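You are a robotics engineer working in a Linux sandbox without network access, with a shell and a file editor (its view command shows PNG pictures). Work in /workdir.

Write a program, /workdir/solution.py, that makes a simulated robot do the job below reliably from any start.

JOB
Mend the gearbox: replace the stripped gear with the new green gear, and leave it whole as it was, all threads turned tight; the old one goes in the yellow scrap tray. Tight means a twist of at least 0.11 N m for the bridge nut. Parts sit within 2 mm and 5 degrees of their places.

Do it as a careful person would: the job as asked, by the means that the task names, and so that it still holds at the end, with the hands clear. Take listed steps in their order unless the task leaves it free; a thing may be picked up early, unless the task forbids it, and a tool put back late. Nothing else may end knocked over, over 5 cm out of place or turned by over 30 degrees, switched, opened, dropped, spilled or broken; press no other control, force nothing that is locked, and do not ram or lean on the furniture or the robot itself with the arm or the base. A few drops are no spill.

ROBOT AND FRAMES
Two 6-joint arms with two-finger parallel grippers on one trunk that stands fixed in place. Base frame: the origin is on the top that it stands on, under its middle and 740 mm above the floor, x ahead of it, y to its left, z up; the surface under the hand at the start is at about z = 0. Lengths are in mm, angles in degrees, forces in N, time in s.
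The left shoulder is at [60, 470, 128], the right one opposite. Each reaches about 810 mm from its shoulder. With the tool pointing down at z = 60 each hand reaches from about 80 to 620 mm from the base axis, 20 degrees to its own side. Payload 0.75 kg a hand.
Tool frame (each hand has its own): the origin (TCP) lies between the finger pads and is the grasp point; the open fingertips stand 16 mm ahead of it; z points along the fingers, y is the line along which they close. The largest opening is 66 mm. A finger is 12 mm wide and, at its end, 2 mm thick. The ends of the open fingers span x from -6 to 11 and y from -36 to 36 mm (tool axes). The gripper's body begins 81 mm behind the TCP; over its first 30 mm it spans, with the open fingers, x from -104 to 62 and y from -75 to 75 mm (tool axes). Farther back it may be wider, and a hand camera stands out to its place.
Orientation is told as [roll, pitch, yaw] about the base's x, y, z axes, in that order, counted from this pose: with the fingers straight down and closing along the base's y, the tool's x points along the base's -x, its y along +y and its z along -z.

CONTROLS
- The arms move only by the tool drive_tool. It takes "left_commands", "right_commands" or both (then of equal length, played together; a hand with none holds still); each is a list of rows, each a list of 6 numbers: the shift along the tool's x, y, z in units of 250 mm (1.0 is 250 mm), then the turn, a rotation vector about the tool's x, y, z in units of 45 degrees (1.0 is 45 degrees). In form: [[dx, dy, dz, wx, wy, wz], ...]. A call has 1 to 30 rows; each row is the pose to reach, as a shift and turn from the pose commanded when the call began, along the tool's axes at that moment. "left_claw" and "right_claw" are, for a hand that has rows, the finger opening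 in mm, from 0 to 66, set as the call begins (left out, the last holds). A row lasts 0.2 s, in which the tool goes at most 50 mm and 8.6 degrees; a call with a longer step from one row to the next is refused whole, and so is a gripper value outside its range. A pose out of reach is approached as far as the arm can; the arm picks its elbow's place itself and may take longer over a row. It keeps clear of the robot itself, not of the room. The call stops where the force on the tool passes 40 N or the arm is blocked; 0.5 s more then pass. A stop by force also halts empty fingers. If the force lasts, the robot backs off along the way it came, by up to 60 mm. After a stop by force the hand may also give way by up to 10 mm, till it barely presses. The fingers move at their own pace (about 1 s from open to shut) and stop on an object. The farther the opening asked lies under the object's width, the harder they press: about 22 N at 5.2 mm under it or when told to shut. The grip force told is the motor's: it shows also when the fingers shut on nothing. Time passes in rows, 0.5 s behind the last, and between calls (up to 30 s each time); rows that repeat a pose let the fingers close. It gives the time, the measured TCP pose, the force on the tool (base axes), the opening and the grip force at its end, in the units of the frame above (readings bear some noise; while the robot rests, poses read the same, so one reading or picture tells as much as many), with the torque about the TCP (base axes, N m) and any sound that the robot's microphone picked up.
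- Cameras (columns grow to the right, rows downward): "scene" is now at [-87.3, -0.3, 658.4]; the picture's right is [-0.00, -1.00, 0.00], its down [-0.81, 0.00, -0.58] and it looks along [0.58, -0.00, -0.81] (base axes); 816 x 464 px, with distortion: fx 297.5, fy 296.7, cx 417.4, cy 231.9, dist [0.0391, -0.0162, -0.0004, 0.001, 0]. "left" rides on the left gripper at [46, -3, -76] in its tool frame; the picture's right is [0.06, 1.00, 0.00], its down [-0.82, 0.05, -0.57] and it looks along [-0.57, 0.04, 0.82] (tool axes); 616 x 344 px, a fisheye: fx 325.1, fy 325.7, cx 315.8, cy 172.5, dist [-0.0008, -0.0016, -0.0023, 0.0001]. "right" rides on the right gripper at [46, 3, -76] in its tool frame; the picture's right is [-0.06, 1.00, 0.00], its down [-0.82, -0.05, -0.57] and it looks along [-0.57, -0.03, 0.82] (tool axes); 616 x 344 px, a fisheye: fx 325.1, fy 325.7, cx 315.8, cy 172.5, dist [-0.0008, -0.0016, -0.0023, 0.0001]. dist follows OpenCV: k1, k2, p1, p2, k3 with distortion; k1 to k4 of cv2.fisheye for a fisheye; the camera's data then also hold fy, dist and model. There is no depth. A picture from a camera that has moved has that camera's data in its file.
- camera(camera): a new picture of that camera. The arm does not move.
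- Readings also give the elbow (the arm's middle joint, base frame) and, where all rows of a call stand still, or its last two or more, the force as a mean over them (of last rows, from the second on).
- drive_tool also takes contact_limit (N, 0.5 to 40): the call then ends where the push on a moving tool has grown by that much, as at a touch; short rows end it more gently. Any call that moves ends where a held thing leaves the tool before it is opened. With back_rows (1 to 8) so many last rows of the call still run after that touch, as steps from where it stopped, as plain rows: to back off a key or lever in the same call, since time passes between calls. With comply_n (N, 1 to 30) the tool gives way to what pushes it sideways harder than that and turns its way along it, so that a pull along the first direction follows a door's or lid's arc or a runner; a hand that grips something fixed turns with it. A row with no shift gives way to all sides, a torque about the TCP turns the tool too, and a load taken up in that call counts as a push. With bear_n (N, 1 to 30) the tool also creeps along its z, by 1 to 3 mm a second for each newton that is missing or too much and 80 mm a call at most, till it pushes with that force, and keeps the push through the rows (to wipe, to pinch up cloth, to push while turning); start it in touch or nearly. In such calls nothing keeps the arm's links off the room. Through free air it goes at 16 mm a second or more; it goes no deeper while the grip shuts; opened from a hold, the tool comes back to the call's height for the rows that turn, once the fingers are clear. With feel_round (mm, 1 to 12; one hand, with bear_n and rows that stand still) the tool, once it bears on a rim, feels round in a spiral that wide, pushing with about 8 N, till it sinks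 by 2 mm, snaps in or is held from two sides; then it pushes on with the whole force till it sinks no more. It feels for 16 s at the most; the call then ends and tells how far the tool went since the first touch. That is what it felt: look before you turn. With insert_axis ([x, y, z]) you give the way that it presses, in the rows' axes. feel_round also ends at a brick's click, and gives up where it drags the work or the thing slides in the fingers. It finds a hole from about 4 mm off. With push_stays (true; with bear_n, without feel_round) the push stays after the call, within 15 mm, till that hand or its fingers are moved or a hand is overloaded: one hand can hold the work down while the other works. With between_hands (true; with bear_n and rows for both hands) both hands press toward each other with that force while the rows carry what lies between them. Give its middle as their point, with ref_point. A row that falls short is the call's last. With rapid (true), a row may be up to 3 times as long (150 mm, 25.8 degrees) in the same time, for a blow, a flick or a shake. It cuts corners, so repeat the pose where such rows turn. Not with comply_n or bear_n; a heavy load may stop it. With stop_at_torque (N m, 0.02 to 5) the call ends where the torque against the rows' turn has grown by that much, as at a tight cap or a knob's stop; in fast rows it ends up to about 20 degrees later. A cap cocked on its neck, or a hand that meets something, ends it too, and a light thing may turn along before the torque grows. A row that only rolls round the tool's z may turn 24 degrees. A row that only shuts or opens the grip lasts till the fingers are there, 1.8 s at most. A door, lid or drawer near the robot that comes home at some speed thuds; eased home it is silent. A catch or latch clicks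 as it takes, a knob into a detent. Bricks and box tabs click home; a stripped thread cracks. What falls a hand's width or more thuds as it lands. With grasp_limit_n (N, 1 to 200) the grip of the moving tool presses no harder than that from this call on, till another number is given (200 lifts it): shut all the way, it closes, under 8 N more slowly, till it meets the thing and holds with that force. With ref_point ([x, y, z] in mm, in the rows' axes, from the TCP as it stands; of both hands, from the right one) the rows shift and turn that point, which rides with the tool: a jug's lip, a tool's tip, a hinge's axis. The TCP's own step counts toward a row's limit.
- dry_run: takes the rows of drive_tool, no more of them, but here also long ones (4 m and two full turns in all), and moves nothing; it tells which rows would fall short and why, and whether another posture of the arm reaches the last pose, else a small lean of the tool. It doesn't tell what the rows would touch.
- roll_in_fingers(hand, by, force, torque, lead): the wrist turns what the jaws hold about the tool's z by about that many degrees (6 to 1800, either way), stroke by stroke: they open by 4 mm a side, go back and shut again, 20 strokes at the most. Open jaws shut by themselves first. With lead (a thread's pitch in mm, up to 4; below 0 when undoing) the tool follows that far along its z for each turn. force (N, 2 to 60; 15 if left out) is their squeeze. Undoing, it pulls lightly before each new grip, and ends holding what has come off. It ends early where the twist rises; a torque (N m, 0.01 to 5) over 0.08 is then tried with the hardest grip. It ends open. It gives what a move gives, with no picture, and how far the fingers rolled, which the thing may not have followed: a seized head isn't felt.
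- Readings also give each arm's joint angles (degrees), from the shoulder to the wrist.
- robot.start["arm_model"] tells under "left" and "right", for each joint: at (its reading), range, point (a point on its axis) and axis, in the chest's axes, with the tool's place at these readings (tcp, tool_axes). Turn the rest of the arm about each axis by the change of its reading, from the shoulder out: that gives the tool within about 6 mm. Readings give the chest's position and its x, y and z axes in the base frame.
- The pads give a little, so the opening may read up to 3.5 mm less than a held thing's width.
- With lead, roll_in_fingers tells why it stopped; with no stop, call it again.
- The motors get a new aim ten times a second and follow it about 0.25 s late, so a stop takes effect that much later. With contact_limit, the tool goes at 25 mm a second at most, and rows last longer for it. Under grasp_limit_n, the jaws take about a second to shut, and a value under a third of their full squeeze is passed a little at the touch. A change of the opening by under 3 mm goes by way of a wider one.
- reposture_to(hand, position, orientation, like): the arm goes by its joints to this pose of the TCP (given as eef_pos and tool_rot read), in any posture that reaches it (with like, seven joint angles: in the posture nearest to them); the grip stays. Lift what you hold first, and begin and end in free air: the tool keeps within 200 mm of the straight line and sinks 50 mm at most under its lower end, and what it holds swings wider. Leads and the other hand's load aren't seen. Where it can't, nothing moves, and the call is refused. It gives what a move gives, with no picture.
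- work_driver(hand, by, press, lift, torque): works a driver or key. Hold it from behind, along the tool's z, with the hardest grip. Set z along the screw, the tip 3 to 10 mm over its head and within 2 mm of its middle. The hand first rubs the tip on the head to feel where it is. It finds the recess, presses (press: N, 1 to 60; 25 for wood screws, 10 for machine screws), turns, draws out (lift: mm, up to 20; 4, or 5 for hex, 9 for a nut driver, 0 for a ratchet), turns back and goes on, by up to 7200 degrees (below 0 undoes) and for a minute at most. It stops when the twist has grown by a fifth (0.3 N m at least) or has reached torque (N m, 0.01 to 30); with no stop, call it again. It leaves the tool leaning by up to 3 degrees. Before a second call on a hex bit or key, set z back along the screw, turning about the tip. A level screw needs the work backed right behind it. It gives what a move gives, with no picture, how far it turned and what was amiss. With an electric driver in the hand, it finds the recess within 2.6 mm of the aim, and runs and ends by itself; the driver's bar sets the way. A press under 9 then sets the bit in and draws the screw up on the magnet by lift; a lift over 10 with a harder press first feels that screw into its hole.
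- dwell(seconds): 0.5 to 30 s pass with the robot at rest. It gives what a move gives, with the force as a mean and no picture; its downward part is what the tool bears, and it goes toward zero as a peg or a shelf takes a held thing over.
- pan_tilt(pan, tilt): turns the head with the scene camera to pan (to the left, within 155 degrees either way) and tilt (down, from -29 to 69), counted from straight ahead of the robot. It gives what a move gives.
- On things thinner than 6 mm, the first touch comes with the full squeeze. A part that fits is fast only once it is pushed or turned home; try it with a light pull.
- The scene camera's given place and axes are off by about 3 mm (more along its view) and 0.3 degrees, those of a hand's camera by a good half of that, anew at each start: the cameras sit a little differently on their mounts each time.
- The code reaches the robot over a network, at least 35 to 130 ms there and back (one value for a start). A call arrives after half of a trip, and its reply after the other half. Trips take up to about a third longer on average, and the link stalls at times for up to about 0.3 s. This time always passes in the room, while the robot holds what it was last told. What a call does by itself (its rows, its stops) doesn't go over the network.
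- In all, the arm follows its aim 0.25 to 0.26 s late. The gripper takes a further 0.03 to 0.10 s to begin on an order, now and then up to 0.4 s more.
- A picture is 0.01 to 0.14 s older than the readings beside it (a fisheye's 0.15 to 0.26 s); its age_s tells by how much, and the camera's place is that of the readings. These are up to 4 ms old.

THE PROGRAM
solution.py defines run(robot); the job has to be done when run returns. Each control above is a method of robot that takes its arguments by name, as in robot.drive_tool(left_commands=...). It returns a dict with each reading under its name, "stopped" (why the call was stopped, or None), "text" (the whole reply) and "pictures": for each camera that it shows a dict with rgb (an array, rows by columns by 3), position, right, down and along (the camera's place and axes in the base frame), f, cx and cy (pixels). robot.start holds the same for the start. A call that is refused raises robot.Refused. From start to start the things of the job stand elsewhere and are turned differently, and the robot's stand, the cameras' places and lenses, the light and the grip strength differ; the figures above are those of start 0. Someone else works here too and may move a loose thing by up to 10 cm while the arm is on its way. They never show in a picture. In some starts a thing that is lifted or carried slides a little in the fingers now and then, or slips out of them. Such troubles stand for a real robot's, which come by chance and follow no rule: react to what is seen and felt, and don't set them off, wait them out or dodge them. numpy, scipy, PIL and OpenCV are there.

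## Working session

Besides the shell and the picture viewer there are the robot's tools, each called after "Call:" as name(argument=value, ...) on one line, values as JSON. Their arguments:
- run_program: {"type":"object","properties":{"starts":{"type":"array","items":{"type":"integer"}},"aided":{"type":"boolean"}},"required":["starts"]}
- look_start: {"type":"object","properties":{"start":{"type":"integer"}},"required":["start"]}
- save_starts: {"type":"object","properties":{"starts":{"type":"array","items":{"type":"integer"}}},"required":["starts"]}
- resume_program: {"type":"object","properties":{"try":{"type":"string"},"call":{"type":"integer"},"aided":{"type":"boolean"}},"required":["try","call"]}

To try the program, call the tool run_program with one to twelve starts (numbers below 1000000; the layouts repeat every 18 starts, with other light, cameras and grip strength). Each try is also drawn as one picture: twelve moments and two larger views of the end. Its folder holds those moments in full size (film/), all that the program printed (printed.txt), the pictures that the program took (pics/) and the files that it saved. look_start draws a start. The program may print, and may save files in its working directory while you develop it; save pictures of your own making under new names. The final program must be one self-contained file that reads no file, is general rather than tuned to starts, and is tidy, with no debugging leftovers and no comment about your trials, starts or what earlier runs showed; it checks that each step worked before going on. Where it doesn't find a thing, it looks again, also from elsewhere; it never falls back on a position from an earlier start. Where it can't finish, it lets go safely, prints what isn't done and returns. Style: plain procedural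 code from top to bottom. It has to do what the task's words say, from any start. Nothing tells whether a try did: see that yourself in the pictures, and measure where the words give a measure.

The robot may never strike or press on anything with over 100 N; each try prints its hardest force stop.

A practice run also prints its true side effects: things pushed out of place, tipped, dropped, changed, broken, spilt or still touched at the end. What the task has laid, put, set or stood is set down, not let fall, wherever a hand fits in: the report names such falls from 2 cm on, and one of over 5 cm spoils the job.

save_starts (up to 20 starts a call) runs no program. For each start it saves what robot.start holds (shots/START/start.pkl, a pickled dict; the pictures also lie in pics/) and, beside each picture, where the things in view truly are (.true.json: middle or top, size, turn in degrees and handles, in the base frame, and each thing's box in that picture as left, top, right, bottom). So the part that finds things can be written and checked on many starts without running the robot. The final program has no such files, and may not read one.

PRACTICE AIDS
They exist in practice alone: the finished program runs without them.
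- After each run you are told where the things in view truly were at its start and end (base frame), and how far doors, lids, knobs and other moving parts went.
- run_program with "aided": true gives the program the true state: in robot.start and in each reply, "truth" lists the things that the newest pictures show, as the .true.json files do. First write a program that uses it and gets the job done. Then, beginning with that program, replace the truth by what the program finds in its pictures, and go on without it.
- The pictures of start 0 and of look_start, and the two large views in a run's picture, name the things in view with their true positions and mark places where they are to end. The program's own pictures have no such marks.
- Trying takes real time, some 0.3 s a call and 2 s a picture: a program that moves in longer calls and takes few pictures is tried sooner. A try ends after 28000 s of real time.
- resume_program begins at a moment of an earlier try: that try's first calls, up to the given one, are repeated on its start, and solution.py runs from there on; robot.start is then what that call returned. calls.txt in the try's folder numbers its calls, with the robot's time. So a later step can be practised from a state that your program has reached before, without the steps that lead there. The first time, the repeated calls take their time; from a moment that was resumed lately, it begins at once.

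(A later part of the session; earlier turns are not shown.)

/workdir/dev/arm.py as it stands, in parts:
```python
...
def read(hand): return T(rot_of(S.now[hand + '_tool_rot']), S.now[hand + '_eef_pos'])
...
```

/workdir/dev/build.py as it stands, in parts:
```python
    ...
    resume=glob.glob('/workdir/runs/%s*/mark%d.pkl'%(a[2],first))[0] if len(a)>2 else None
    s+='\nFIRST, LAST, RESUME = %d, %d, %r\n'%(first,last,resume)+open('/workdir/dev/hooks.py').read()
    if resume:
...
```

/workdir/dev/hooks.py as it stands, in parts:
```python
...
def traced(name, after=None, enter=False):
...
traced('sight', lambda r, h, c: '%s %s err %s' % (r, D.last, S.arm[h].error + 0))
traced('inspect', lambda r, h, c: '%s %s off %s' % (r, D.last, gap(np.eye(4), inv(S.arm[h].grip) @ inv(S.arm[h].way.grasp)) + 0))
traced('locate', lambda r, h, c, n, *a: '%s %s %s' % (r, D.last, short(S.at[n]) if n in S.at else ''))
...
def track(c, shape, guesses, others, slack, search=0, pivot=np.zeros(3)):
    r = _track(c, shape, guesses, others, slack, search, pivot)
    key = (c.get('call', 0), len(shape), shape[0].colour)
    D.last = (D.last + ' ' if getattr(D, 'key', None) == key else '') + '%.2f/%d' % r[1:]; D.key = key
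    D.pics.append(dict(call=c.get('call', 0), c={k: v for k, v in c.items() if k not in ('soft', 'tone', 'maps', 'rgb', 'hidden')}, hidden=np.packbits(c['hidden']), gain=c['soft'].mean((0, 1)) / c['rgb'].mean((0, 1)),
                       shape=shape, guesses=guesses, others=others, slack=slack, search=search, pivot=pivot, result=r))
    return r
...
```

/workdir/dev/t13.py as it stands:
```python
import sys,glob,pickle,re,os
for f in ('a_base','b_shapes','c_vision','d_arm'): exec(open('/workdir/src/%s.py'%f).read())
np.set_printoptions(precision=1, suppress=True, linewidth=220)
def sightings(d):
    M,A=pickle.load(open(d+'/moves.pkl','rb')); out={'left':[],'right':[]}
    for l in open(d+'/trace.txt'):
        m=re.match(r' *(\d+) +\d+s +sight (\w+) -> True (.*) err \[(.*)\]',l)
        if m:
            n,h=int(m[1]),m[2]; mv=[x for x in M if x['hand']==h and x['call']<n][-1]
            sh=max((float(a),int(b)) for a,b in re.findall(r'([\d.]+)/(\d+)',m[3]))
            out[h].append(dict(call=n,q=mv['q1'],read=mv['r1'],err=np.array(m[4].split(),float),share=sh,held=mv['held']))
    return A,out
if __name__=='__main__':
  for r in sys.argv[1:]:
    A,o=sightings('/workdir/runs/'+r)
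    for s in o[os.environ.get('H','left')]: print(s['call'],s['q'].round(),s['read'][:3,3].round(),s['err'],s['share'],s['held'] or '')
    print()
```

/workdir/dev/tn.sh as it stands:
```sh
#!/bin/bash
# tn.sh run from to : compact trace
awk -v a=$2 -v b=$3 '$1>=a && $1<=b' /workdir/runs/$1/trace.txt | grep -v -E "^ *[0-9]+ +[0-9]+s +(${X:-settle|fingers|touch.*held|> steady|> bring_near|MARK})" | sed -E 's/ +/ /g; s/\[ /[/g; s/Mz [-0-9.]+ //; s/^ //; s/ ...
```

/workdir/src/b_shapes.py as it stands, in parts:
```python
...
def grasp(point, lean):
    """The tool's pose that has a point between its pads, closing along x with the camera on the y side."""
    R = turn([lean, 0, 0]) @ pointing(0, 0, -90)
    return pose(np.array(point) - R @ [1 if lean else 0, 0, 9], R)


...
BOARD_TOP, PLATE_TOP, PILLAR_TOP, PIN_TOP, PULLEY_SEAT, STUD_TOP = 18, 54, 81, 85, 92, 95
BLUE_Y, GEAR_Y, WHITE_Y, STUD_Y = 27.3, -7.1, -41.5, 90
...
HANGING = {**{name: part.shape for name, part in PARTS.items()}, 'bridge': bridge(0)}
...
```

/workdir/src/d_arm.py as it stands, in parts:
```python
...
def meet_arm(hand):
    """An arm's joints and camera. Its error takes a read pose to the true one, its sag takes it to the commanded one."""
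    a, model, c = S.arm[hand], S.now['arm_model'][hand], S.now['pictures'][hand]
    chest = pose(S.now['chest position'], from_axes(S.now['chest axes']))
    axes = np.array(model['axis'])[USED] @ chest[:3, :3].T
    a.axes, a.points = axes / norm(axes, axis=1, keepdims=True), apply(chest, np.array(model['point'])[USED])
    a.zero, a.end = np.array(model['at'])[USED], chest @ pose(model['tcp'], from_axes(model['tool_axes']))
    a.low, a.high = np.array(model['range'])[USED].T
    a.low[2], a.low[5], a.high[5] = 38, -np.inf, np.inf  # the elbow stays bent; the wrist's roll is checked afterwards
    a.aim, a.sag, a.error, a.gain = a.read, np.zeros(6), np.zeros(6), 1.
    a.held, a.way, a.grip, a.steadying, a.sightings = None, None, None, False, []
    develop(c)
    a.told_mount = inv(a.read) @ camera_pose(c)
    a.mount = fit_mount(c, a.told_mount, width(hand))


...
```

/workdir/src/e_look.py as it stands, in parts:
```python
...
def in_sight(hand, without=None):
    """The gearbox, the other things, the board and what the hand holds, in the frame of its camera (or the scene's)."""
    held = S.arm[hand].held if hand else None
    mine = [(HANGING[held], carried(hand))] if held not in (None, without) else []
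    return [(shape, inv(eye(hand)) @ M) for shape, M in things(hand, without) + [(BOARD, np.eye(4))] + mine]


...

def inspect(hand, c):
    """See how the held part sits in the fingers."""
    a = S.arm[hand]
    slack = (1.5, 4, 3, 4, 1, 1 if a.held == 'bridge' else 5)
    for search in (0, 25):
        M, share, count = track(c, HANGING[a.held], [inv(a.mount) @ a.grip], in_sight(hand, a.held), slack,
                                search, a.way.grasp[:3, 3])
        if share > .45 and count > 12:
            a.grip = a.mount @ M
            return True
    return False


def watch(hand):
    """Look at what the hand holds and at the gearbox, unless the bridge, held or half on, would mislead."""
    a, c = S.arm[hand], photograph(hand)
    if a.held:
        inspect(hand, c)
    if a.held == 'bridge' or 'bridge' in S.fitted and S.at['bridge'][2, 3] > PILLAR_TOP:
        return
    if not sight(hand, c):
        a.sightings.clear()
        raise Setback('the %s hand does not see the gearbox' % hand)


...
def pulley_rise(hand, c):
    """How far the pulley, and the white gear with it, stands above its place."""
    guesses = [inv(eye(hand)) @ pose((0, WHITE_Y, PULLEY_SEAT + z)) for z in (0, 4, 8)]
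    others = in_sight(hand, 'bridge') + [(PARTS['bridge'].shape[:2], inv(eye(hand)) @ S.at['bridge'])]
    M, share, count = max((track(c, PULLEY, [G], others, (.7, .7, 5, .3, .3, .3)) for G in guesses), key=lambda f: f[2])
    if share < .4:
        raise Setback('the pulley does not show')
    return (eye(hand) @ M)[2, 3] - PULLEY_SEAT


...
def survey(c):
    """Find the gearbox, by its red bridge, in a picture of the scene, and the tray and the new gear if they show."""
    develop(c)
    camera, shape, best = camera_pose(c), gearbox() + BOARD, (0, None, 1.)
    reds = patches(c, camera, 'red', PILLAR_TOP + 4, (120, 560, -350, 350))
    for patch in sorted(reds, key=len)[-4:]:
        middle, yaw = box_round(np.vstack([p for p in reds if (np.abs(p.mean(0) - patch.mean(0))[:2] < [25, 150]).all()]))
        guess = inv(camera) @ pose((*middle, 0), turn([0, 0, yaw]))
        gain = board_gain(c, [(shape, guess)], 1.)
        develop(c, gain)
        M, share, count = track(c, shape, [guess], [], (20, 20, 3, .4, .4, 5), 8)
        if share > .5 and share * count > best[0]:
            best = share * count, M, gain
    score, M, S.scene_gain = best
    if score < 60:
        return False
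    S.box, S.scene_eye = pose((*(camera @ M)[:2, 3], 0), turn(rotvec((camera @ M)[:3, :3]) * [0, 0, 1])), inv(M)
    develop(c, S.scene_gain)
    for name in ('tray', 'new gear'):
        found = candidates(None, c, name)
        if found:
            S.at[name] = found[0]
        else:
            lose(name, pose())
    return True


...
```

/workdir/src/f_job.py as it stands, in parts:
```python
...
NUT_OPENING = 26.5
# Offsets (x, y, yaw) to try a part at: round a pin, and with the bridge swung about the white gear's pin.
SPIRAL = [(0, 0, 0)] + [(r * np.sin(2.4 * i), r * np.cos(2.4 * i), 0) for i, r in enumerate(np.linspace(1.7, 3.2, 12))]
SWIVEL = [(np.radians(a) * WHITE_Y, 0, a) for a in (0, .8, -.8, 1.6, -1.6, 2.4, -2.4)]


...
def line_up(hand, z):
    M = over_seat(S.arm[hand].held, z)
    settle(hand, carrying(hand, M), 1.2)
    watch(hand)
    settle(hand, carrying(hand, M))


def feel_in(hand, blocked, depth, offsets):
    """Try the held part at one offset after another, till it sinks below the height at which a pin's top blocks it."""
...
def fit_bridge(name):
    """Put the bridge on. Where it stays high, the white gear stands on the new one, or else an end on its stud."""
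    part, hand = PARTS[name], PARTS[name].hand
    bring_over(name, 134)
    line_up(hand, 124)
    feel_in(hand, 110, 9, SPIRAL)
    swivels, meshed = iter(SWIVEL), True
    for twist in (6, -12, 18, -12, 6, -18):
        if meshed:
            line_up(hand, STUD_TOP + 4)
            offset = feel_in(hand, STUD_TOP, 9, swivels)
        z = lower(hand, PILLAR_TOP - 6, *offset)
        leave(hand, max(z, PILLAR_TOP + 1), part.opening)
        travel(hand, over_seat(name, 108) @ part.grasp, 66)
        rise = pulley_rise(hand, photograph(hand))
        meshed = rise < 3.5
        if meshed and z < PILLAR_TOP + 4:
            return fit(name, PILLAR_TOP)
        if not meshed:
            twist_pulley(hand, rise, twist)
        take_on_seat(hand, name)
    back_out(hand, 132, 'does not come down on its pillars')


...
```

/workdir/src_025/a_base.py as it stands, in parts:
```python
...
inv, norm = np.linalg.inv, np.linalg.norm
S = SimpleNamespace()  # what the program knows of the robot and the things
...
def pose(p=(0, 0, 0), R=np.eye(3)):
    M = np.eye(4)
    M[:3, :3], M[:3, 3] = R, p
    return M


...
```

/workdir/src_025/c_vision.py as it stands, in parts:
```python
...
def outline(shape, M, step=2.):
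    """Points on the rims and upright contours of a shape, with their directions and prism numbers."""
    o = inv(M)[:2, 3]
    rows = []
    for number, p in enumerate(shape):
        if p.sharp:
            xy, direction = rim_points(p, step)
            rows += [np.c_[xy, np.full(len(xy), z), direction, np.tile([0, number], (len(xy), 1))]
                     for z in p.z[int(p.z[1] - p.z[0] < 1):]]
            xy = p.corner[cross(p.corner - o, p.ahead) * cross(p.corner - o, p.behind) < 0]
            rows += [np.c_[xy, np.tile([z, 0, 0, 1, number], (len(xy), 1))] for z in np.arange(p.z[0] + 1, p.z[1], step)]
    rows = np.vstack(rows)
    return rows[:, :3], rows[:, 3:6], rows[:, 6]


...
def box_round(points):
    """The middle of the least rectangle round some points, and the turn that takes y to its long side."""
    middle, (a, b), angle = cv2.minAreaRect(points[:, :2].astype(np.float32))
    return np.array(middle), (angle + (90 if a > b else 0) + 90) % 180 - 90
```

```bash
cd /workdir; python3 - <<'E'
def sub(f,a,b):
    s=open(f).read(); assert s.count(a)==1,(f,a,s.count(a)); open(f,'w').write(s.replace(a,b))
B,C,D,E_,F='src/b_shapes.py','src/c_vision.py','src/d_arm.py','src/e_look.py','src/f_job.py'
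s=open(E_).read(); i=s.index('def inspect('); j=s.index('def watch(')
s=s[:i]+'''def inspect(hand, c):
    """See how the held part sits in the fingers; it may have slid down in them."""
    a = S.arm[hand]
    others, slack = in_sight(hand, a.held), (1.5, 1.5, 5, 4, 1, 1 if a.held == 'bridge' else 5)
    most = 12
    for slid, search in ((0, 0), (4, 0), (8, 0), (0, 25)):
        guess = inv(a.mount) @ a.grip @ pose((0, 0, -slid))
        M, share, count = track(c, HANGING[a.held], [guess], others, slack, search, a.way.grasp[:3, 3])
        if share > .45 and count > most:
            best, most = a.mount @ M, count * 1.1
    if most > 12:
        a.grip = best


'''+s[j:]
open(E_,'w').write(s)
sub(E_,"PARTS['bridge'].shape[:2]","PARTS['bridge'].shape[:3]")
sub(E_,'''        middle, yaw = box_round(np.vstack([p for p in reds if (np.abs(p.mean(0) - patch.mean(0))[:2] < [25, 150]).all()]))
''','''        in_line = [p for p in reds if (np.abs(p.mean(0) - patch.mean(0))[:2] < [25, 150]).all()]
        middle, yaw = box_round(np.vstack(in_line))
''')
sub(C,'''            rows += [np.c_[xy, np.tile([z, 0, 0, 1, number], (len(xy), 1))] for z in np.arange(p.z[0] + 1, p.z[1], step)]''',
'''            rows += [np.c_[xy, np.tile([z, 0, 0, 1, number], (len(xy), 1))]
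                     for z in np.arange(p.z[0] + 1, p.z[1], step)]''')
sub(D,'''"""An arm's joints and camera. Its error takes a read pose to the true one, its sag takes it to the commanded one."""''','''"""An arm's joints and camera. Its error takes a read pose to the true one, its sag to the commanded one."""''')
sub(F,'''# Offsets (x, y, yaw) to try a part at: round a pin, and with the bridge swung about the white gear's pin.
''','''# Offsets (x, y, yaw) to try a part at over a pin.
''')
sub(F,'''SWIVEL = [(np.radians(a) * WHITE_Y, 0, a) for a in (0, .8, -.8, 1.6, -1.6, 2.4, -2.4)]
''','''CROSS = [(0, 0, 0), (0, 1.6, 0), (0, -1.6, 0), (1.4, 0, 0), (-1.4, 0, 0), (0, 3, 0), (0, -3, 0)]
''')
sub(F,"swivels, meshed = iter(SWIVEL), True","swings, meshed = [0, .8, -.8, 1.6, -1.6, 0], True")
sub(F,'''            line_up(hand, STUD_TOP + 4)
            offset = feel_in(hand, STUD_TOP, 9, swivels)
''','''            line_up(hand, STUD_TOP + 4)
            swung = np.array([np.radians(WHITE_Y), 0, 1]) * swings.pop(0)  # about the white gear's pin
            offset = feel_in(hand, STUD_TOP, 9, CROSS + swung)
''')
sub('dev/hooks.py',"traced('inspect', lambda r, h, c: '%s %s off %s' % (r, D.last,","traced('inspect', lambda r, h, c: '%s off %s' % (D.last,")
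E
python3 dev/build.py; awk 'length>120{print FILENAME": "FNR}' src/*.py
```

```text
(no output)
```

Call:
run_program(starts=[6,14,26,9,10,11,19,20], aided=true)

```text
start 6: the program ran to its end; ended at 842 s after 662 calls; force stops 0; side effects: none; picture: runs/027_start6/film.png
truly, at the start (base frame, mm): blue gear middle [350.0, -13.0, 62.0], turned -90.0 degrees; green gear middle [249.0, -15.0, 30.0], turned 3.0 degrees; white gear middle [350.0, -82.0, 77.0], turned -90.0 degrees; bearing bridge middle [350.0, -40.0, 88.0], turned -90.0 degrees; bridge nut middle [350.0, 50.0, 91.0], turned -90.0 degrees; bridge nut middle [350.0, -130.0, 91.0], turned -90.0 degrees; output pulley middle [350.0, -82.0, 99.0], turned -90.0 degrees; stripped gear middle [350.0, -47.0, 66.0], turned -90.0 degrees; yellow scrap tray top [435.0, 175.0, 22.0], turned -90.0 degrees; gearbox frame middle [350.0, -40.0, 56.0], turned -90.0 degrees; motor pinion middle [350.0, 22.0, 59.0], turned to -0.0 degrees (shut 0.0, open 360.0); yellow scrap tray middle [435.0, 175.0, 29.0], turned -90.0 degrees; cream project board middle [365.0, -40.0, 16.0], turned -90.0 degrees; gearbox leaflet middle [640.0, -50.0, 133.0], turned -90.0 degrees
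truly, at the end (base frame, mm): blue gear middle [350.0, -12.0, 62.0], turned -90.0 degrees; green gear middle [350.0, -47.0, 66.0], turned -2.0 degrees; white gear middle [350.0, -81.0, 77.0], turned -80.0 degrees; bearing bridge middle [350.0, -39.0, 88.0], turned -90.0 degrees; bridge nut middle [281.0, 26.0, 24.0], turned 83.0 degrees; bridge nut middle [350.0, -130.0, 91.0], turned 51.0 degrees; output pulley middle [350.0, -81.0, 99.0], turned -80.0 degrees; stripped gear middle [266.0, -100.0, 30.0], turned -106.0 degrees; yellow scrap tray top [435.0, 175.0, 22.0], turned -90.0 degrees; yellow scrap tray middle [435.0, 175.0, 29.0], turned -90.0 degrees; motor pinion middle [350.0, 22.0, 59.0], turned to -0.0 degrees (shut 0.0, open 360.0); gearbox frame middle [350.0, -40.0, 56.0], turned -90.0 degrees; cream project board middle [365.0, -40.0, 16.0], turned -90.0 degrees
truly, parts that move: motor pinion turns from 0 (shut) to 360 (open) degrees: -0 at the start, -0 to -0 on the way, -0 at the end
Setback: the bridge does not come down on its pillars
Setback: the left hand cannot get at the left nut
Setback: neither hand can get at the left nut
Setback: neither hand can get at the left nut
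Setback: neither hand can get at the left nut
Setback: neither hand can get at the left nut
Not done: screw the left nut tight, put the old gear in the tray
time 842 calls 662

start 14: the program ran to its end; ended at 885 s after 651 calls; force stops 0; side effects: none; picture: runs/027_start14/film.png
truly, at the start (base frame, mm): blue gear middle [300.0, -63.0, 62.0], turned -90.0 degrees; green gear middle [390.0, -192.0, 30.0], turned -91.0 degrees; white gear middle [300.0, -132.0, 77.0], turned -90.0 degrees; bearing bridge middle [300.0, -90.0, 88.0], turned -90.0 degrees; bridge nut middle [300.0, 0.0, 91.0], turned -90.0 degrees; bridge nut middle [300.0, -180.0, 91.0], turned -90.0 degrees; output pulley middle [300.0, -132.0, 99.0], turned -90.0 degrees; stripped gear middle [300.0, -97.0, 66.0], turned -90.0 degrees; yellow scrap tray top [385.0, 125.0, 22.0], turned -90.0 degrees; motor pinion middle [300.0, -28.0, 59.0], turned to 0.0 degrees (shut 0.0, open 360.0); yellow scrap tray middle [385.0, 125.0, 29.0], turned -90.0 degrees; gearbox frame middle [300.0, -90.0, 56.0], turned -90.0 degrees; cream project board middle [315.0, -90.0, 16.0], turned -90.0 degrees; gearbox leaflet middle [588.0, -107.0, 133.0], turned -90.0 degrees
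truly, at the end (base frame, mm): blue gear middle [301.0, -62.0, 62.0], turned -90.0 degrees; green gear middle [301.0, -97.0, 66.0], turned -120.0 degrees; white gear middle [301.0, -131.0, 77.0], turned -79.0 degrees; bearing bridge middle [301.0, -89.0, 88.0], turned -90.0 degrees; bridge nut middle [300.0, 0.0, 91.0], turned 49.0 degrees; bridge nut middle [300.0, -180.0, 91.0], turned 36.0 degrees; output pulley middle [301.0, -131.0, 99.0], turned -79.0 degrees; stripped gear middle [387.0, 121.0, 34.0], turned -16.0 degrees; yellow scrap tray top [385.0, 125.0, 22.0], turned -90.0 degrees; yellow scrap tray middle [385.0, 125.0, 29.0], turned -90.0 degrees; gearbox frame middle [300.0, -90.0, 56.0], turned -90.0 degrees; cream project board middle [315.0, -90.0, 16.0], turned -90.0 degrees; motor pinion middle [300.0, -28.0, 59.0], turned to 0.0 degrees (shut 0.0, open 360.0); gearbox leaflet middle [588.0, -107.0, 133.0], turned -90.0 degrees
truly, parts that move: motor pinion turns from 0 (shut) to 360 (open) degrees: 0 at the start, 0 to 0 on the way, 0 at the end
time 885 calls 651

start 26: the program ran to its end; ended at 1073 s after 808 calls; force stops 0; side effects: none; picture: runs/027_start26/film.png
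truly, at the start (base frame, mm): blue gear middle [300.0, 37.0, 62.0], turned -90.0 degrees; green gear middle [162.0, -185.0, 30.0], turned -125.0 degrees; white gear middle [300.0, -32.0, 77.0], turned -90.0 degrees; bearing bridge middle [300.0, 10.0, 88.0], turned -90.0 degrees; bridge nut middle [300.0, 100.0, 91.0], turned -90.0 degrees; bridge nut middle [300.0, -80.0, 91.0], turned -90.0 degrees; output pulley middle [300.0, -32.0, 99.0], turned -90.0 degrees; stripped gear middle [300.0, 3.0, 66.0], turned -90.0 degrees; yellow scrap tray top [297.0, 191.0, 22.0], turned 78.0 degrees; gearbox frame middle [300.0, 10.0, 56.0], turned -90.0 degrees; motor pinion middle [300.0, 72.0, 59.0], turned to 0.0 degrees (shut 0.0, open 360.0); cream project board middle [315.0, 10.0, 16.0], turned -90.0 degrees; yellow scrap tray middle [297.0, 191.0, 29.0], turned 78.0 degrees; gearbox leaflet middle [585.0, 10.0, 133.0], turned -90.0 degrees
truly, at the end (base frame, mm): blue gear middle [298.0, 41.0, 62.0], turned -90.0 degrees; green gear middle [298.0, 7.0, 66.0], turned -119.0 degrees; white gear middle [298.0, -27.0, 77.0], turned -79.0 degrees; bearing bridge middle [298.0, 14.0, 88.0], turned -90.0 degrees; bridge nut middle [298.0, 104.0, 91.0], turned 39.0 degrees; bridge nut middle [298.0, -76.0, 91.0], turned 78.0 degrees; output pulley middle [298.0, -27.0, 99.0], turned -79.0 degrees; stripped gear middle [291.0, 191.0, 34.0], turned -134.0 degrees; yellow scrap tray top [290.0, 194.0, 22.0], turned 78.0 degrees; yellow scrap tray middle [290.0, 194.0, 29.0], turned 78.0 degrees; motor pinion middle [298.0, 76.0, 59.0], turned to -0.0 degrees (shut 0.0, open 360.0); gearbox frame middle [298.0, 14.0, 56.0], turned -90.0 degrees; cream project board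 middle [313.0, 14.0, 16.0], turned -90.0 degrees
truly, parts that move: motor pinion turns from 0 (shut) to 360 (open) degrees: 0 at the start, 0 to 0 on the way, -0 at the end
Setback: the left nut slipped out of the fingers
time 1073 calls 808

start 9: the program ran to its end; ended at 1028 s after 739 calls; force stops 0; side effects: none; picture: runs/027_start9/film.png
truly, at the start (base frame, mm): blue gear middle [350.0, -13.0, 62.0], turned -90.0 degrees; green gear middle [392.0, -199.0, 30.0], turned -172.0 degrees; white gear middle [350.0, -81.0, 77.0], turned -90.0 degrees; bearing bridge middle [350.0, -40.0, 88.0], turned -90.0 degrees; bridge nut middle [350.0, 50.0, 91.0], turned -90.0 degrees; bridge nut middle [350.0, -130.0, 91.0], turned -90.0 degrees; output pulley middle [350.0, -81.0, 99.0], turned -90.0 degrees; stripped gear middle [350.0, -47.0, 66.0], turned -90.0 degrees; yellow scrap tray top [435.0, 175.0, 22.0], turned -90.0 degrees; gearbox frame middle [350.0, -40.0, 56.0], turned -90.0 degrees; motor pinion middle [350.0, 22.0, 59.0], turned to 0.0 degrees (shut 0.0, open 360.0); cream project board middle [365.0, -40.0, 16.0], turned -90.0 degrees; yellow scrap tray middle [435.0, 175.0, 29.0], turned -90.0 degrees; gearbox leaflet middle [644.0, -21.0, 133.0], turned -90.0 degrees
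truly, at the end (base frame, mm): blue gear middle [350.0, -12.0, 62.0], turned -92.0 degrees; green gear middle [350.0, -47.0, 66.0], turned -161.0 degrees; white gear middle [350.0, -81.0, 77.0], turned -123.0 degrees; bearing bridge middle [350.0, -39.0, 88.0], turned -90.0 degrees; bridge nut middle [351.0, 51.0, 91.0], turned 51.0 degrees; bridge nut middle [350.0, -129.0, 91.0], turned 50.0 degrees; output pulley middle [350.0, -81.0, 99.0], turned -123.0 degrees; stripped gear middle [438.0, 174.0, 34.0], turned -150.0 degrees; yellow scrap tray top [439.0, 174.0, 22.0], turned -90.0 degrees; yellow scrap tray middle [439.0, 174.0, 29.0], turned -90.0 degrees; motor pinion middle [350.0, 22.0, 59.0], turned to 0.1 degrees (shut 0.0, open 360.0); gearbox frame middle [350.0, -39.0, 56.0], turned -90.0 degrees; cream project board middle [365.0, -40.0, 16.0], turned -90.0 degrees
truly, parts that move: motor pinion turns from 0 (shut) to 360 (open) degrees: 0 at the start, 0 to 0.1 on the way, 0.1 at the end
Setback: the bridge does not go on
time 1028 calls 739

start 10: the program ran to its end; ended at 904 s after 621 calls; force stops 0; side effects: none; picture: runs/027_start10/film.png
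truly, at the start (base frame, mm): blue gear middle [350.0, -13.0, 62.0], turned -90.0 degrees; green gear middle [333.0, -321.0, 30.0], turned 171.0 degrees; white gear middle [350.0, -81.0, 77.0], turned -90.0 degrees; bearing bridge middle [350.0, -40.0, 88.0], turned -90.0 degrees; bridge nut middle [350.0, 50.0, 91.0], turned -90.0 degrees; bridge nut middle [350.0, -130.0, 91.0], turned -90.0 degrees; output pulley middle [350.0, -81.0, 99.0], turned -90.0 degrees; stripped gear middle [350.0, -47.0, 66.0], turned -90.0 degrees; yellow scrap tray top [435.0, 175.0, 22.0], turned -90.0 degrees; gearbox frame middle [350.0, -40.0, 56.0], turned -90.0 degrees; motor pinion middle [350.0, 22.0, 59.0], turned to 0.0 degrees (shut 0.0, open 360.0); cream project board middle [365.0, -40.0, 16.0], turned -90.0 degrees; yellow scrap tray middle [435.0, 175.0, 29.0], turned -90.0 degrees; gearbox leaflet middle [635.0, -40.0, 133.0], turned -90.0 degrees
truly, at the end (base frame, mm): blue gear middle [351.0, -13.0, 62.0], turned -90.0 degrees; green gear middle [351.0, -47.0, 66.0], turned 164.0 degrees; white gear middle [351.0, -82.0, 77.0], turned -89.0 degrees; bearing bridge middle [351.0, -40.0, 88.0], turned -90.0 degrees; bridge nut middle [351.0, 50.0, 91.0], turned 37.0 degrees; bridge nut middle [351.0, -130.0, 91.0], turned 48.0 degrees; output pulley middle [351.0, -82.0, 99.0], turned -89.0 degrees; stripped gear middle [436.0, 173.0, 34.0], turned -136.0 degrees; yellow scrap tray top [435.0, 175.0, 22.0], turned -90.0 degrees; yellow scrap tray middle [435.0, 175.0, 29.0], turned -90.0 degrees; motor pinion middle [351.0, 21.0, 59.0], turned to -0.0 degrees (shut 0.0, open 360.0); gearbox frame middle [351.0, -40.0, 56.0], turned -90.0 degrees; cream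 project board middle [365.0, -40.0, 16.0], turned -90.0 degrees
truly, parts that move: motor pinion turns from 0 (shut) to 360 (open) degrees: 0 at the start, 0 to 0 on the way, -0 at the end
Setback: the left nut slipped out of the fingers
time 904 calls 621

start 11: the program ran to its end; ended at 954 s after 684 calls; force stops 0; side effects: none; picture: runs/027_start11/film.png
truly, at the start (base frame, mm): blue gear middle [300.0, -63.0, 62.0], turned -90.0 degrees; green gear middle [359.0, -295.0, 30.0], turned 25.0 degrees; white gear middle [300.0, -131.0, 77.0], turned -90.0 degrees; bearing bridge middle [300.0, -90.0, 88.0], turned -90.0 degrees; bridge nut middle [300.0, 0.0, 91.0], turned -90.0 degrees; bridge nut middle [300.0, -180.0, 91.0], turned -90.0 degrees; output pulley middle [300.0, -131.0, 99.0], turned -90.0 degrees; stripped gear middle [300.0, -97.0, 66.0], turned -90.0 degrees; yellow scrap tray top [385.0, 125.0, 22.0], turned -90.0 degrees; motor pinion middle [300.0, -28.0, 59.0], turned to 0.0 degrees (shut 0.0, open 360.0); gearbox frame middle [300.0, -90.0, 56.0], turned -90.0 degrees; yellow scrap tray middle [385.0, 125.0, 29.0], turned -90.0 degrees; cream project board middle [315.0, -90.0, 16.0], turned -90.0 degrees; gearbox leaflet middle [585.0, -90.0, 133.0], turned -90.0 degrees
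truly, at the end (base frame, mm): blue gear middle [300.0, -62.0, 62.0], turned -90.0 degrees; green gear middle [300.0, -96.0, 66.0], turned 14.0 degrees; white gear middle [300.0, -131.0, 77.0], turned -90.0 degrees; bearing bridge middle [300.0, -89.0, 88.0], turned -90.0 degrees; bridge nut middle [301.0, 1.0, 91.0], turned 33.0 degrees; bridge nut middle [300.0, -179.0, 91.0], turned 53.0 degrees; output pulley middle [300.0, -131.0, 99.0], turned -90.0 degrees; stripped gear middle [387.0, 122.0, 34.0], turned -165.0 degrees; yellow scrap tray top [385.0, 125.0, 22.0], turned -90.0 degrees; yellow scrap tray middle [385.0, 125.0, 29.0], turned -90.0 degrees; gearbox frame middle [300.0, -89.0, 56.0], turned -90.0 degrees; cream project board middle [315.0, -90.0, 16.0], turned -90.0 degrees; motor pinion middle [300.0, -28.0, 59.0], turned to 0.0 degrees (shut 0.0, open 360.0); gearbox leaflet middle [585.0, -90.0, 133.0], turned -90.0 degrees
truly, parts that move: motor pinion turns from 0 (shut) to 360 (open) degrees: 0 at the start, 0 to 0 on the way, 0 at the end
Setback: something is in the way of the left hand
time 954 calls 684

start 19: the program ran to its end; ended at 923 s after 677 calls; force stops 0; side effects: none; picture: runs/027_start19/film.png
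truly, at the start (base frame, mm): blue gear middle [350.0, -13.0, 62.0], turned -90.0 degrees; green gear middle [336.0, -252.0, 30.0], turned -56.0 degrees; white gear middle [350.0, -82.0, 77.0], turned -90.0 degrees; bearing bridge middle [350.0, -40.0, 88.0], turned -90.0 degrees; bridge nut middle [350.0, 50.0, 91.0], turned -90.0 degrees; bridge nut middle [350.0, -130.0, 91.0], turned -90.0 degrees; output pulley middle [350.0, -82.0, 99.0], turned -90.0 degrees; stripped gear middle [350.0, -47.0, 66.0], turned -90.0 degrees; yellow scrap tray top [435.0, 175.0, 22.0], turned -90.0 degrees; gearbox frame middle [350.0, -40.0, 56.0], turned -90.0 degrees; motor pinion middle [350.0, 22.0, 59.0], turned to 0.0 degrees (shut 0.0, open 360.0); cream project board middle [365.0, -40.0, 16.0], turned -90.0 degrees; yellow scrap tray middle [435.0, 175.0, 29.0], turned -90.0 degrees; gearbox leaflet middle [635.0, -40.0, 133.0], turned -90.0 degrees
truly, at the end (base frame, mm): blue gear middle [350.0, -12.0, 62.0], turned -90.0 degrees; green gear middle [350.0, -47.0, 66.0], turned -61.0 degrees; white gear middle [350.0, -81.0, 77.0], turned -86.0 degrees; bearing bridge middle [350.0, -40.0, 88.0], turned -90.0 degrees; bridge nut middle [350.0, 50.0, 91.0], turned 38.0 degrees; bridge nut middle [350.0, -130.0, 91.0], turned 38.0 degrees; output pulley middle [350.0, -81.0, 99.0], turned -86.0 degrees; stripped gear middle [436.0, 175.0, 34.0], turned -135.0 degrees; yellow scrap tray top [435.0, 175.0, 22.0], turned -90.0 degrees; yellow scrap tray middle [435.0, 175.0, 29.0], turned -90.0 degrees; gearbox frame middle [350.0, -40.0, 56.0], turned -90.0 degrees; motor pinion middle [350.0, 22.0, 59.0], turned to -0.0 degrees (shut 0.0, open 360.0); cream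 project board middle [365.0, -40.0, 16.0], turned -90.0 degrees
truly, parts that move: motor pinion turns from 0 (shut) to 360 (open) degrees: 0 at the start, 0 to 0 on the way, -0 at the end
time 923 calls 677

start 20: the program ran to its end; ended at 1181 s after 852 calls; force stops 0; side effects: none; picture: runs/027_start20/film.png
truly, at the start (base frame, mm): blue gear middle [350.0, -13.0, 62.0], turned -90.0 degrees; green gear middle [374.0, -196.0, 30.0], turned -151.0 degrees; white gear middle [350.0, -82.0, 77.0], turned -90.0 degrees; bearing bridge middle [350.0, -40.0, 88.0], turned -90.0 degrees; bridge nut middle [350.0, 50.0, 91.0], turned -90.0 degrees; bridge nut middle [350.0, -130.0, 91.0], turned -90.0 degrees; output pulley middle [350.0, -82.0, 99.0], turned -90.0 degrees; stripped gear middle [350.0, -47.0, 66.0], turned -90.0 degrees; yellow scrap tray top [435.0, 175.0, 22.0], turned -90.0 degrees; motor pinion middle [350.0, 22.0, 59.0], turned to 0.0 degrees (shut 0.0, open 360.0); gearbox frame middle [350.0, -40.0, 56.0], turned -90.0 degrees; yellow scrap tray middle [435.0, 175.0, 29.0], turned -90.0 degrees; cream project board middle [365.0, -40.0, 16.0], turned -90.0 degrees; gearbox leaflet middle [641.0, -52.0, 133.0], turned -90.0 degrees
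truly, at the end (base frame, mm): blue gear middle [351.0, -13.0, 62.0], turned -90.0 degrees; green gear middle [351.0, -47.0, 66.0], turned -105.0 degrees; white gear middle [351.0, -82.0, 77.0], turned -71.0 degrees; bearing bridge middle [350.0, -40.0, 88.0], turned -90.0 degrees; bridge nut middle [351.0, 50.0, 91.0], turned 37.0 degrees; bridge nut middle [350.0, -130.0, 91.0], turned 157.0 degrees; output pulley middle [351.0, -82.0, 99.0], turned -71.0 degrees; stripped gear middle [433.0, 174.0, 34.0], turned -105.0 degrees; yellow scrap tray top [435.0, 175.0, 22.0], turned -90.0 degrees; yellow scrap tray middle [435.0, 175.0, 29.0], turned -90.0 degrees; motor pinion middle [351.0, 21.0, 59.0], turned to 0.0 degrees (shut 0.0, open 360.0); gearbox frame middle [351.0, -40.0, 56.0], turned -90.0 degrees; cream project board middle [365.0, -40.0, 16.0], turned -90.0 degrees
truly, parts that move: motor pinion turns from 0 (shut) to 360 (open) degrees: 0 at the start, 0 to 0 on the way, 0 at the end
Setback: the right nut slipped out of the fingers
time 1181 calls 852
```

```bash
cd /workdir; for s in 6 26 9 10 11 20; do echo "== $s"; grep -E "SETBACK|REPLY" runs/027_start$s/trace.txt | grep -v "twist" | cut -c1-170; done
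```

```text
== 6
 486  602s  SETBACK the bridge does not come down on its pillars
 632  802s   REPLY ['stopped in row 12 (right hand): the torque grew by the amount asked; the commanded pose is now the measured one']
 659  835s  SETBACK the left hand cannot get at the left nut
 659  835s  SETBACK neither hand can get at the left nut
 659  835s  SETBACK neither hand can get at the left nut
 659  835s  SETBACK neither hand can get at the left nut
 659  835s  SETBACK neither hand can get at the left nut
== 26
 109  161s    REPLY ['stopped in row 3 (left hand): the held thing left the tool; the commanded pose is now the measured one']
 111  166s  SETBACK the left nut slipped out of the fingers
 628  817s   REPLY ['stopped in row 11 (right hand): the torque grew by the amount asked; the commanded pose is now the measured one']
 768 1008s   REPLY ['stopped in row 10 (left hand): the torque grew by the amount asked; the commanded pose is now the measured one']
== 9
 450  607s  SETBACK the bridge does not go on
 574  782s   REPLY ['stopped in row 14 (right hand): the torque grew by the amount asked; the commanded pose is now the measured one']
 697  959s   REPLY ['stopped in row 12 (left hand): the torque grew by the amount asked; the commanded pose is now the measured one']
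== 10
 100  158s    REPLY ['heard: thud']
 101  161s  SETBACK the left nut slipped out of the fingers
 459  659s   REPLY ['stopped in row 10 (right hand): the torque grew by the amount asked; the commanded pose is now the measured one']
 571  826s   REPLY ['stopped in row 13 (left hand): the torque grew by the amount asked; the commanded pose is now the measured one']
== 11
 454  645s   REPLY ['stopped in row 9 (right hand): the torque grew by the amount asked; the commanded pose is now the measured one']
 484  677s   REPLY ['stopped in row 5 (right hand): the torque grew by the amount asked; the commanded pose is now the measured one']
 618  860s  SETBACK something is in the way of the left hand
 637  882s   REPLY ['stopped in row 13 (left hand): the torque grew by the amount asked; the commanded pose is now the measured one']
== 20
 209  335s    REPLY ['heard: thud']
 210  338s  SETBACK the right nut slipped out of the fingers
 671  913s   REPLY ['stopped in row 11 (right hand): the torque grew by the amount asked; the commanded pose is now the measured one']
 811 1121s   REPLY ['stopped in row 10 (left hand): the torque grew by the amount asked; the commanded pose is now the measured one']
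```

```bash
cd /workdir; for s in 6 14 26 9 10 11 19 20; do echo "== $s"; grep -E "lower right (75|86).0|pulley_rise" runs/027_start$s/trace.txt | sed -E 's/ +/ /g' | awk '{ if ($3=="lower") printf "%s:%s(%s,%s,%s)=%s ", $1,$5,$6,$7,$8,$10; else printf "[rise %s] ", $6}'; echo; done
```

```text
== 6
334:86.0(0.0,0.0,0.0)=88.54 335:75.0(0.0,0.0,0.0)=86.99 [rise 6.8] 364:75.0(0.0,0.0,0.0)=86.97 [rise -1.3] 389:86.0(-0.6,0.0,0.8)=91.10 390:75.0(-0.6,0.0,0.8)=87.00 [rise -1.6] 419:86.0(0.6,0.0,-0.8)=90.58 420:75.0(0.6,0.0,-0.8)=88.52 [rise -1.0] 445:86.0(-1.2,0.0,1.6)=90.98 446:75.0(-1.2,0.0,1.6)=88.16 [rise -0.1] 468:86.0(1.2,0.0,-1.6)=91.03 469:75.0(1.2,0.0,-1.6)=88.75 [rise -1.2] 515:86.0(0.0,0.0,0.0)=87.05 516:75.0(0.0,0.0,0.0)=84.50 [rise 0.1] 565:86.0(->,90.91,[)=-89.4 
== 14
349:86.0(0.0,0.0,0.0)=94.80 353:86.0(0.0,1.6,0.0)=94.47 356:86.0(0.0,-1.6,0.0)=90.09 357:75.0(0.0,-1.6,0.0)=88.09 [rise -1.2] 385:86.0(-0.6,0.0,0.8)=86.08 386:75.0(-0.6,0.0,0.8)=80.99 [rise -0.4] 419:86.0(->,91.26,[)=-91.3 
== 26
460:86.0(0.0,0.0,0.0)=87.68 461:75.0(0.0,0.0,0.0)=86.74 [rise 6.1] 498:75.0(0.0,0.0,0.0)=86.57 [rise -1.5] 523:86.0(-0.6,0.0,0.8)=88.14 524:75.0(-0.6,0.0,0.8)=82.27 [rise -1.5] 560:86.0(->,90.58,[)=-91.1 
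== 9
338:86.0(0.0,0.0,0.0)=95.82 341:86.0(0.0,1.6,0.0)=95.82 346:86.0(0.0,-1.6,0.0)=90.82 347:75.0(0.0,-1.6,0.0)=89.09 [rise 0.6] 373:86.0(-0.6,0.0,0.8)=89.57 374:75.0(-0.6,0.0,0.8)=88.85 [rise 0.2] 400:86.0(0.6,0.0,-0.8)=92.90 402:75.0(0.6,0.0,-0.8)=88.52 [rise 0.3] 425:86.0(-1.2,0.0,1.6)=95.65 429:86.0(-1.2,1.6,1.6)=95.61 433:86.0(-1.2,-1.6,1.6)=95.49 437:86.0(0.2,0.0,1.6)=94.93 441:86.0(-2.6,0.0,1.6)=95.43 445:86.0(-1.2,3.0,1.6)=95.37 449:86.0(-1.2,-3.0,1.6)=95.61 473:86.0(0.0,0.0,0.0)=87.11 474:75.0(0.0,0.0,0.0)=83.23 [rise 0.7] 508:86.0(->,91.17,[)=-90.5 
== 10
354:86.0(0.0,0.0,0.0)=95.13 358:86.0(0.0,1.6,0.0)=95.49 363:86.0(0.0,-1.6,0.0)=88.41 365:75.0(0.0,-1.6,0.0)=82.15 [rise -1.2] 399:86.0(->,91.03,[)=-88.9 
== 11
357:86.0(0.0,0.0,0.0)=86.78 358:75.0(0.0,0.0,0.0)=81.05 [rise -0.1] 388:86.0(->,90.46,[)=-90.1 
== 19
358:86.0(0.0,0.0,0.0)=90.50 359:75.0(0.0,0.0,0.0)=90.31 [rise -1.2] 384:86.0(-0.6,0.0,0.8)=96.30 386:86.0(-0.6,1.6,0.8)=96.43 391:86.0(-0.6,-1.6,0.8)=90.44 393:75.0(-0.6,-1.6,0.8)=82.94 [rise -1.8] 429:86.0(->,90.79,[)=-91.5 
== 20
387:86.0(0.0,0.0,0.0)=94.59 391:86.0(0.0,1.6,0.0)=94.65 396:86.0(0.0,-1.6,0.0)=89.79 397:75.0(0.0,-1.6,0.0)=86.46 [rise 6.7] 428:75.0(0.0,-1.6,0.0)=86.32 [rise -0.4] 459:86.0(-0.6,0.0,0.8)=89.75 460:75.0(-0.6,0.0,0.8)=87.12 [rise -0.8] 486:86.0(0.6,0.0,-0.8)=93.33 488:75.0(0.6,0.0,-0.8)=90.43 [rise -0.3] 516:86.0(-1.2,0.0,1.6)=95.46 520:86.0(-1.2,1.6,1.6)=95.06 524:86.0(-1.2,-1.6,1.6)=93.44 526:75.0(-1.2,-1.6,1.6)=89.66 [rise 6.2] 561:75.0(-1.2,-1.6,1.6)=83.36 [rise -0.9] 603:86.0(->,91.78,[)=-91. 
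```

```bash
cd /workdir; H=right python3 dev/t13.py 027_start9 | sed -n 4,20p; X="fingers|MARK|touch" W=210 dev/tn.sh 027_start9 318 380 | grep -v "left"; grep -o "gearbox frame \[[^]]*\]" runs/027_start9/trace.txt | tr '\n' ' '
```

```text
133 [ 48.  18.  82.   4.  80. -42.] [ 348. -129.  148.] [ 7.4  2.9 -2.2 -3.1 -2.6  1.2] (0.86, 203) 
136 [ 48.  18.  84.   4.  78. -42.] [ 348. -129.  135.] [ 7.4  2.8 -1.8 -2.9 -2.6  1.3] (0.87, 193) 
207 [  48.   19.   85.    4.   76. -150.] [ 345. -129.  119.] [ 7.2  2.5 -1.7 -2.8 -2.7  2. ] (0.67, 87) right nut
223 [ 51.  23.  80.  14.  66. 138.] [347. -51. 125.] [ 4.1  2.8 -3.9 -3.1 -2.9  1.7] (0.9, 108) 
225 [ 50.  24.  81.  15.  64. 137.] [350. -51. 115.] [ 4.   3.  -4.6 -3.3 -2.9  1.8] (0.95, 186) 
247 [ 50.  24.  81.  15.  63. 136.] [350. -50. 109.] [ 3.5  3.2 -4.6 -3.2 -2.8  1.8] (0.81, 123) 
250 [ 50.  25.  83.  15.  60. 136.] [350. -50.  94.] [ 3.6  3.2 -4.3 -3.2 -2.9  2. ] (0.78, 116) 
255 [ 50.  23.  80.  15.  65. 137.] [348. -52. 121.] [ 3.7  3.5 -4.4 -3.2 -2.9  2. ] (0.66, 56) old gear
287 [ 50.  23.  79.  14.  67. 138.] [351. -53. 129.] [ 4.6  3.3 -4.  -3.2 -3.   1.6] (0.83, 101) new gear
289 [ 50.  24.  81.  15.  64. 137.] [350. -51. 115.] [ 4.   3.4 -3.8 -3.2 -2.9  1.7] (0.78, 100) new gear
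301 [ 50.  24.  80.  15.  65. 136.] [350. -51. 118.] [ 3.3  3.  -4.3 -3.3 -2.8  1.5] (0.84, 156) 
502 [ 49.  19.  83.   3.  79. -41.] [ 345. -132.  132.] [ 6.8  2.8 -0.7 -2.8 -2.9  1.5] (0.83, 138) right nut
504 [ 48.  19.  84.   3.  77. -41.] [ 346. -130.  121.] [ 6.7  2.5 -1.  -2.9 -2.9  1.7] (0.78, 124) right nut
514 [ 48.  19.  85.   4.  76. -42.] [ 348. -128.  122.] [ 6.3  2.4 -1.5 -3.2 -2.9  1.7] (0.66, 127) 
607 [  28.    4.  119.   68.   49. -104.] [ 359. -153.  143.] [-4.7  1.7 -9.3 -3.8 -0.7  3.4] (0.72, 167) 
611 [  32.   11.  120.   77.   43. -113.] [ 359. -130.   94.] [-6.7  3.2 -8.6 -3.2 -0.6  3.9] (0.74, 111) 

318 TRUE  bearing bridge [90, -17, 63] y-90 t11; 
318 inspect right -> 0.71/78 0.73/80 0.70/77 0.69/76 off [0. -0.5 0.4 0.1 0.1 -0.1]
321 travel right -> [-1.1 -14.8 146.1] yaw -90.3 F[4. 5.5 0.4] w 25.3 held [-1. -2. 132.2][-0.2 -0.2 -0.2]
322 TRUE  bearing bridge [1, -2, 139] y-90 t0; 
322 inspect right -> 0.74/74 0.74/74 0.73/73 0.74/75 off [0.2 -0.5 1.5 1. 0.1 -0.3]
324 settle right 1.2 -> [-0.2 -13. 139.2] yaw -90.2 F[-2.1 -2.7 -0.3] w 25.3 held [-0.4 0. 124.6][0.1 -0.1 0.1]
325 TRUE  bearing bridge [1, 0, 132] y-90 t1; 
325 inspect right -> 0.74/73 0.74/74 0.73/72 0.74/73 off [0.3 -0.5 1.6 1.1 0.2 -0.3]
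329 settle right -> [-0.3 -13.1 138.4] yaw -90.5 F[-1.4 -2.5 -1.1] w 25.3 held [-0.5 0. 123.7][0.1 0. -0.1]
329 > feel_in right 110.0 9.0
331 lower right 101.0 0.0 0.0 0.0 -> 102.2 [0.3 -12. 117. ] yaw -90.0 F[0. 1. 1.3] w 25.3 held [0. 1. 102.3][-0.1 0.1 0.4]
332 settle right 1.2 -> [0.5 -12.5 114.1] yaw -90.4 F[3.8 4. -0.7] w 25.3 held [0.3 0.6 99.4][0. 0.1 0. ]
333 TRUE  bearing bridge [1, 0, 107] y-90 t1; 
333 inspect right -> 0.83/72 0.81/69 0.74/63 0.82/71 off [0.4 -1. -0.9 -0.3 0.3 -0.4]
337 settle right -> [1.2 -13. 110.8] yaw -90.8 F[3.2 5. -0.4] w 25.3 held [0.9 0.2 98.3][0. 0.1 -0.3]
337 > feel_in right 95.0 9.0
338 lower right 86.0 0.0 0.0 0.0 -> 95.82 [0.7 -11.3 108.2] yaw -90.4 F[-0.8 -2.2 12.5] w 25.3 held [0.5 2.1 95.8][0.7 -0.3 0. ]
340 settle right 0.8 2.0 -> [0.6 -11.2 110.9] yaw -90.5 F[-2.2 -1.8 0.8] w 25.3 held [0.3 2. 98.3][-0.2 0. 0. ]
341 lower right 86.0 0.0 1.6 0.0 -> 95.82 [0.9 -11.1 108.2] yaw -90.3 F[-2.3 -4.7 13.8] w 25.3 held [0.6 2.3 95.8][0.7 -0.2 0.1]
344 settle right 0.8 2.0 -> [-0.2 -14.2 111.7] yaw -90.3 F[-1.1 0.8 -2.9] w 25.3 held [-0.6 -1. 99.2][0.1 0.1 0.2]
346 lower right 86.0 0.0 -1.6 0.0 -> 90.82 [1.2 -13.3 103.2] yaw -90.6 F[0. 1.5 4.3] w 25.3 held [1. 0.1 90.8][0.7 -0.3 -0.2]
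347 lower right 75.0 0.0 -1.6 0.0 -> 89.09 [1.2 -12.9 101.4] yaw -90.6 F[-1.7 -1.8 11.9] w 25.3 held [1.1 0.5 89.1][1. -0.5 -0.3]
348 let_go right 44.0 -> [0.5 -14.5 96.2] yaw -90.8 F[0. 0.6 -1.4] w 44.4
351 travel right 66.0 -> [1. -12.7 123.3] yaw -90.1 F[-3.3 -3.7 -1.3] w 66.0
352 TRUE green gear [1, -7, 66] y-163 t0;  bearing bridge [2, -1, 95] y-91 t5;  stripped gear [-88, 41, 30] y-104 t0
352 pulley_rise right -> 0.6 0.69/24 0.78/28 0.92/33
352 > take_on_seat right bridge
352 > come_over right 44.0
355 travel right 44.0 -> [1.1 -11.7 130.5] yaw -90.0 F[4.2 3.9 -0.1] w 43.9
358 settle right 1.5 -> [-0.4 -11.6 118.9] yaw -89.9 F[0. -0.7 1.2] w 43.9
363 settle right 1.0 -> [-0.4 -12.1 116.7] yaw -90.0 F[-4.8 -3. -1.5] w 43.9
365 settle right 0.9 -> [0.8 -12.3 102.4] yaw -90.0 F[0.1 0.1 1. ] w 43.9
366 take right bridge -> [-0.1 -12.8 102.5] yaw -90.0 F[-0.8 -1.3 0.6] w 25.5 held [0. 0. 89.1][0. 0. 0.]
367 settle right 1.2 -> [-0.7 -12.3 111.4] yaw -89.7 F[2.5 2. -1.3] w 25.5 held [-0.7 0.5 98. ][-0.1 0.2 0.3]
368 TRUE green gear [0, -7, 66] y-163 t0;  bearing bridge [0, 0, 105] y-90 t4; 
368 inspect right -> 0.82/86 0.79/83 0.70/75 0.82/86 off [-0.2 -0.6 0.1 -3.9 0. 0.8]
370 settle right -> [-0.5 -11.8 112.9] yaw -89.3 F[-3.4 -2.9 -1.7] w 25.5 held [-0.5 0.2 98.6][0.1 0.1 -0.1]
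370 > feel_in right 95.0 9.0
371 settle right 0.8 2.0 -> [-0.7 -11.8 113.3] yaw -88.8 F[-3.7 -2. -0.6] w 25.3 held [-0.8 0.1 99. ][0.1 0.1 0.4]
373 lower right 86.0 -0.6 0.0 0.8 -> 89.57 [0. -10.8 103.8] yaw -88.9 F[-0.7 2.1 3.1] w 25.5 held [0. 1.2 89.6][0.3 -0.1 0.3]
374 lower right 75.0 -0.6 0.0 0.8 -> 88.85 [-0.1 -10.4 103. ] yaw -88.8 F[-3.7 -3.1 14.3] w 25.5 held [-0.1 1.7 88.9][0.7 -0.3 0.4]
375 let_go right 44.0 -> [0.9 -12. 94.6] yaw -88.8 F[1.7 2.3 -1.2] w 44.5
378 travel right 66.0 -> [1.6 -13.2 121.9] yaw -90.1 F[4.6 5.4 -0.4] w 66.0
379 TRUE green gear [1, -7, 66] y-161 t0;  bearing bridge [0, 0, 88] y-90 t0; 
379 pulley_rise right -> 0.2 1.00/35 1.00/35 1.00/35
379 > take_on_seat right bridge
379 > come_over right 44.0
gearbox frame [0, 0, 56] gearbox frame [0, 1, 56] gearbox frame [0, 0, 56] gearbox frame [1, 0, 56] gearbox frame [1, 1, 56] gearbox frame [0, 0, 56] gearbox frame [0, 1, 56] 
```

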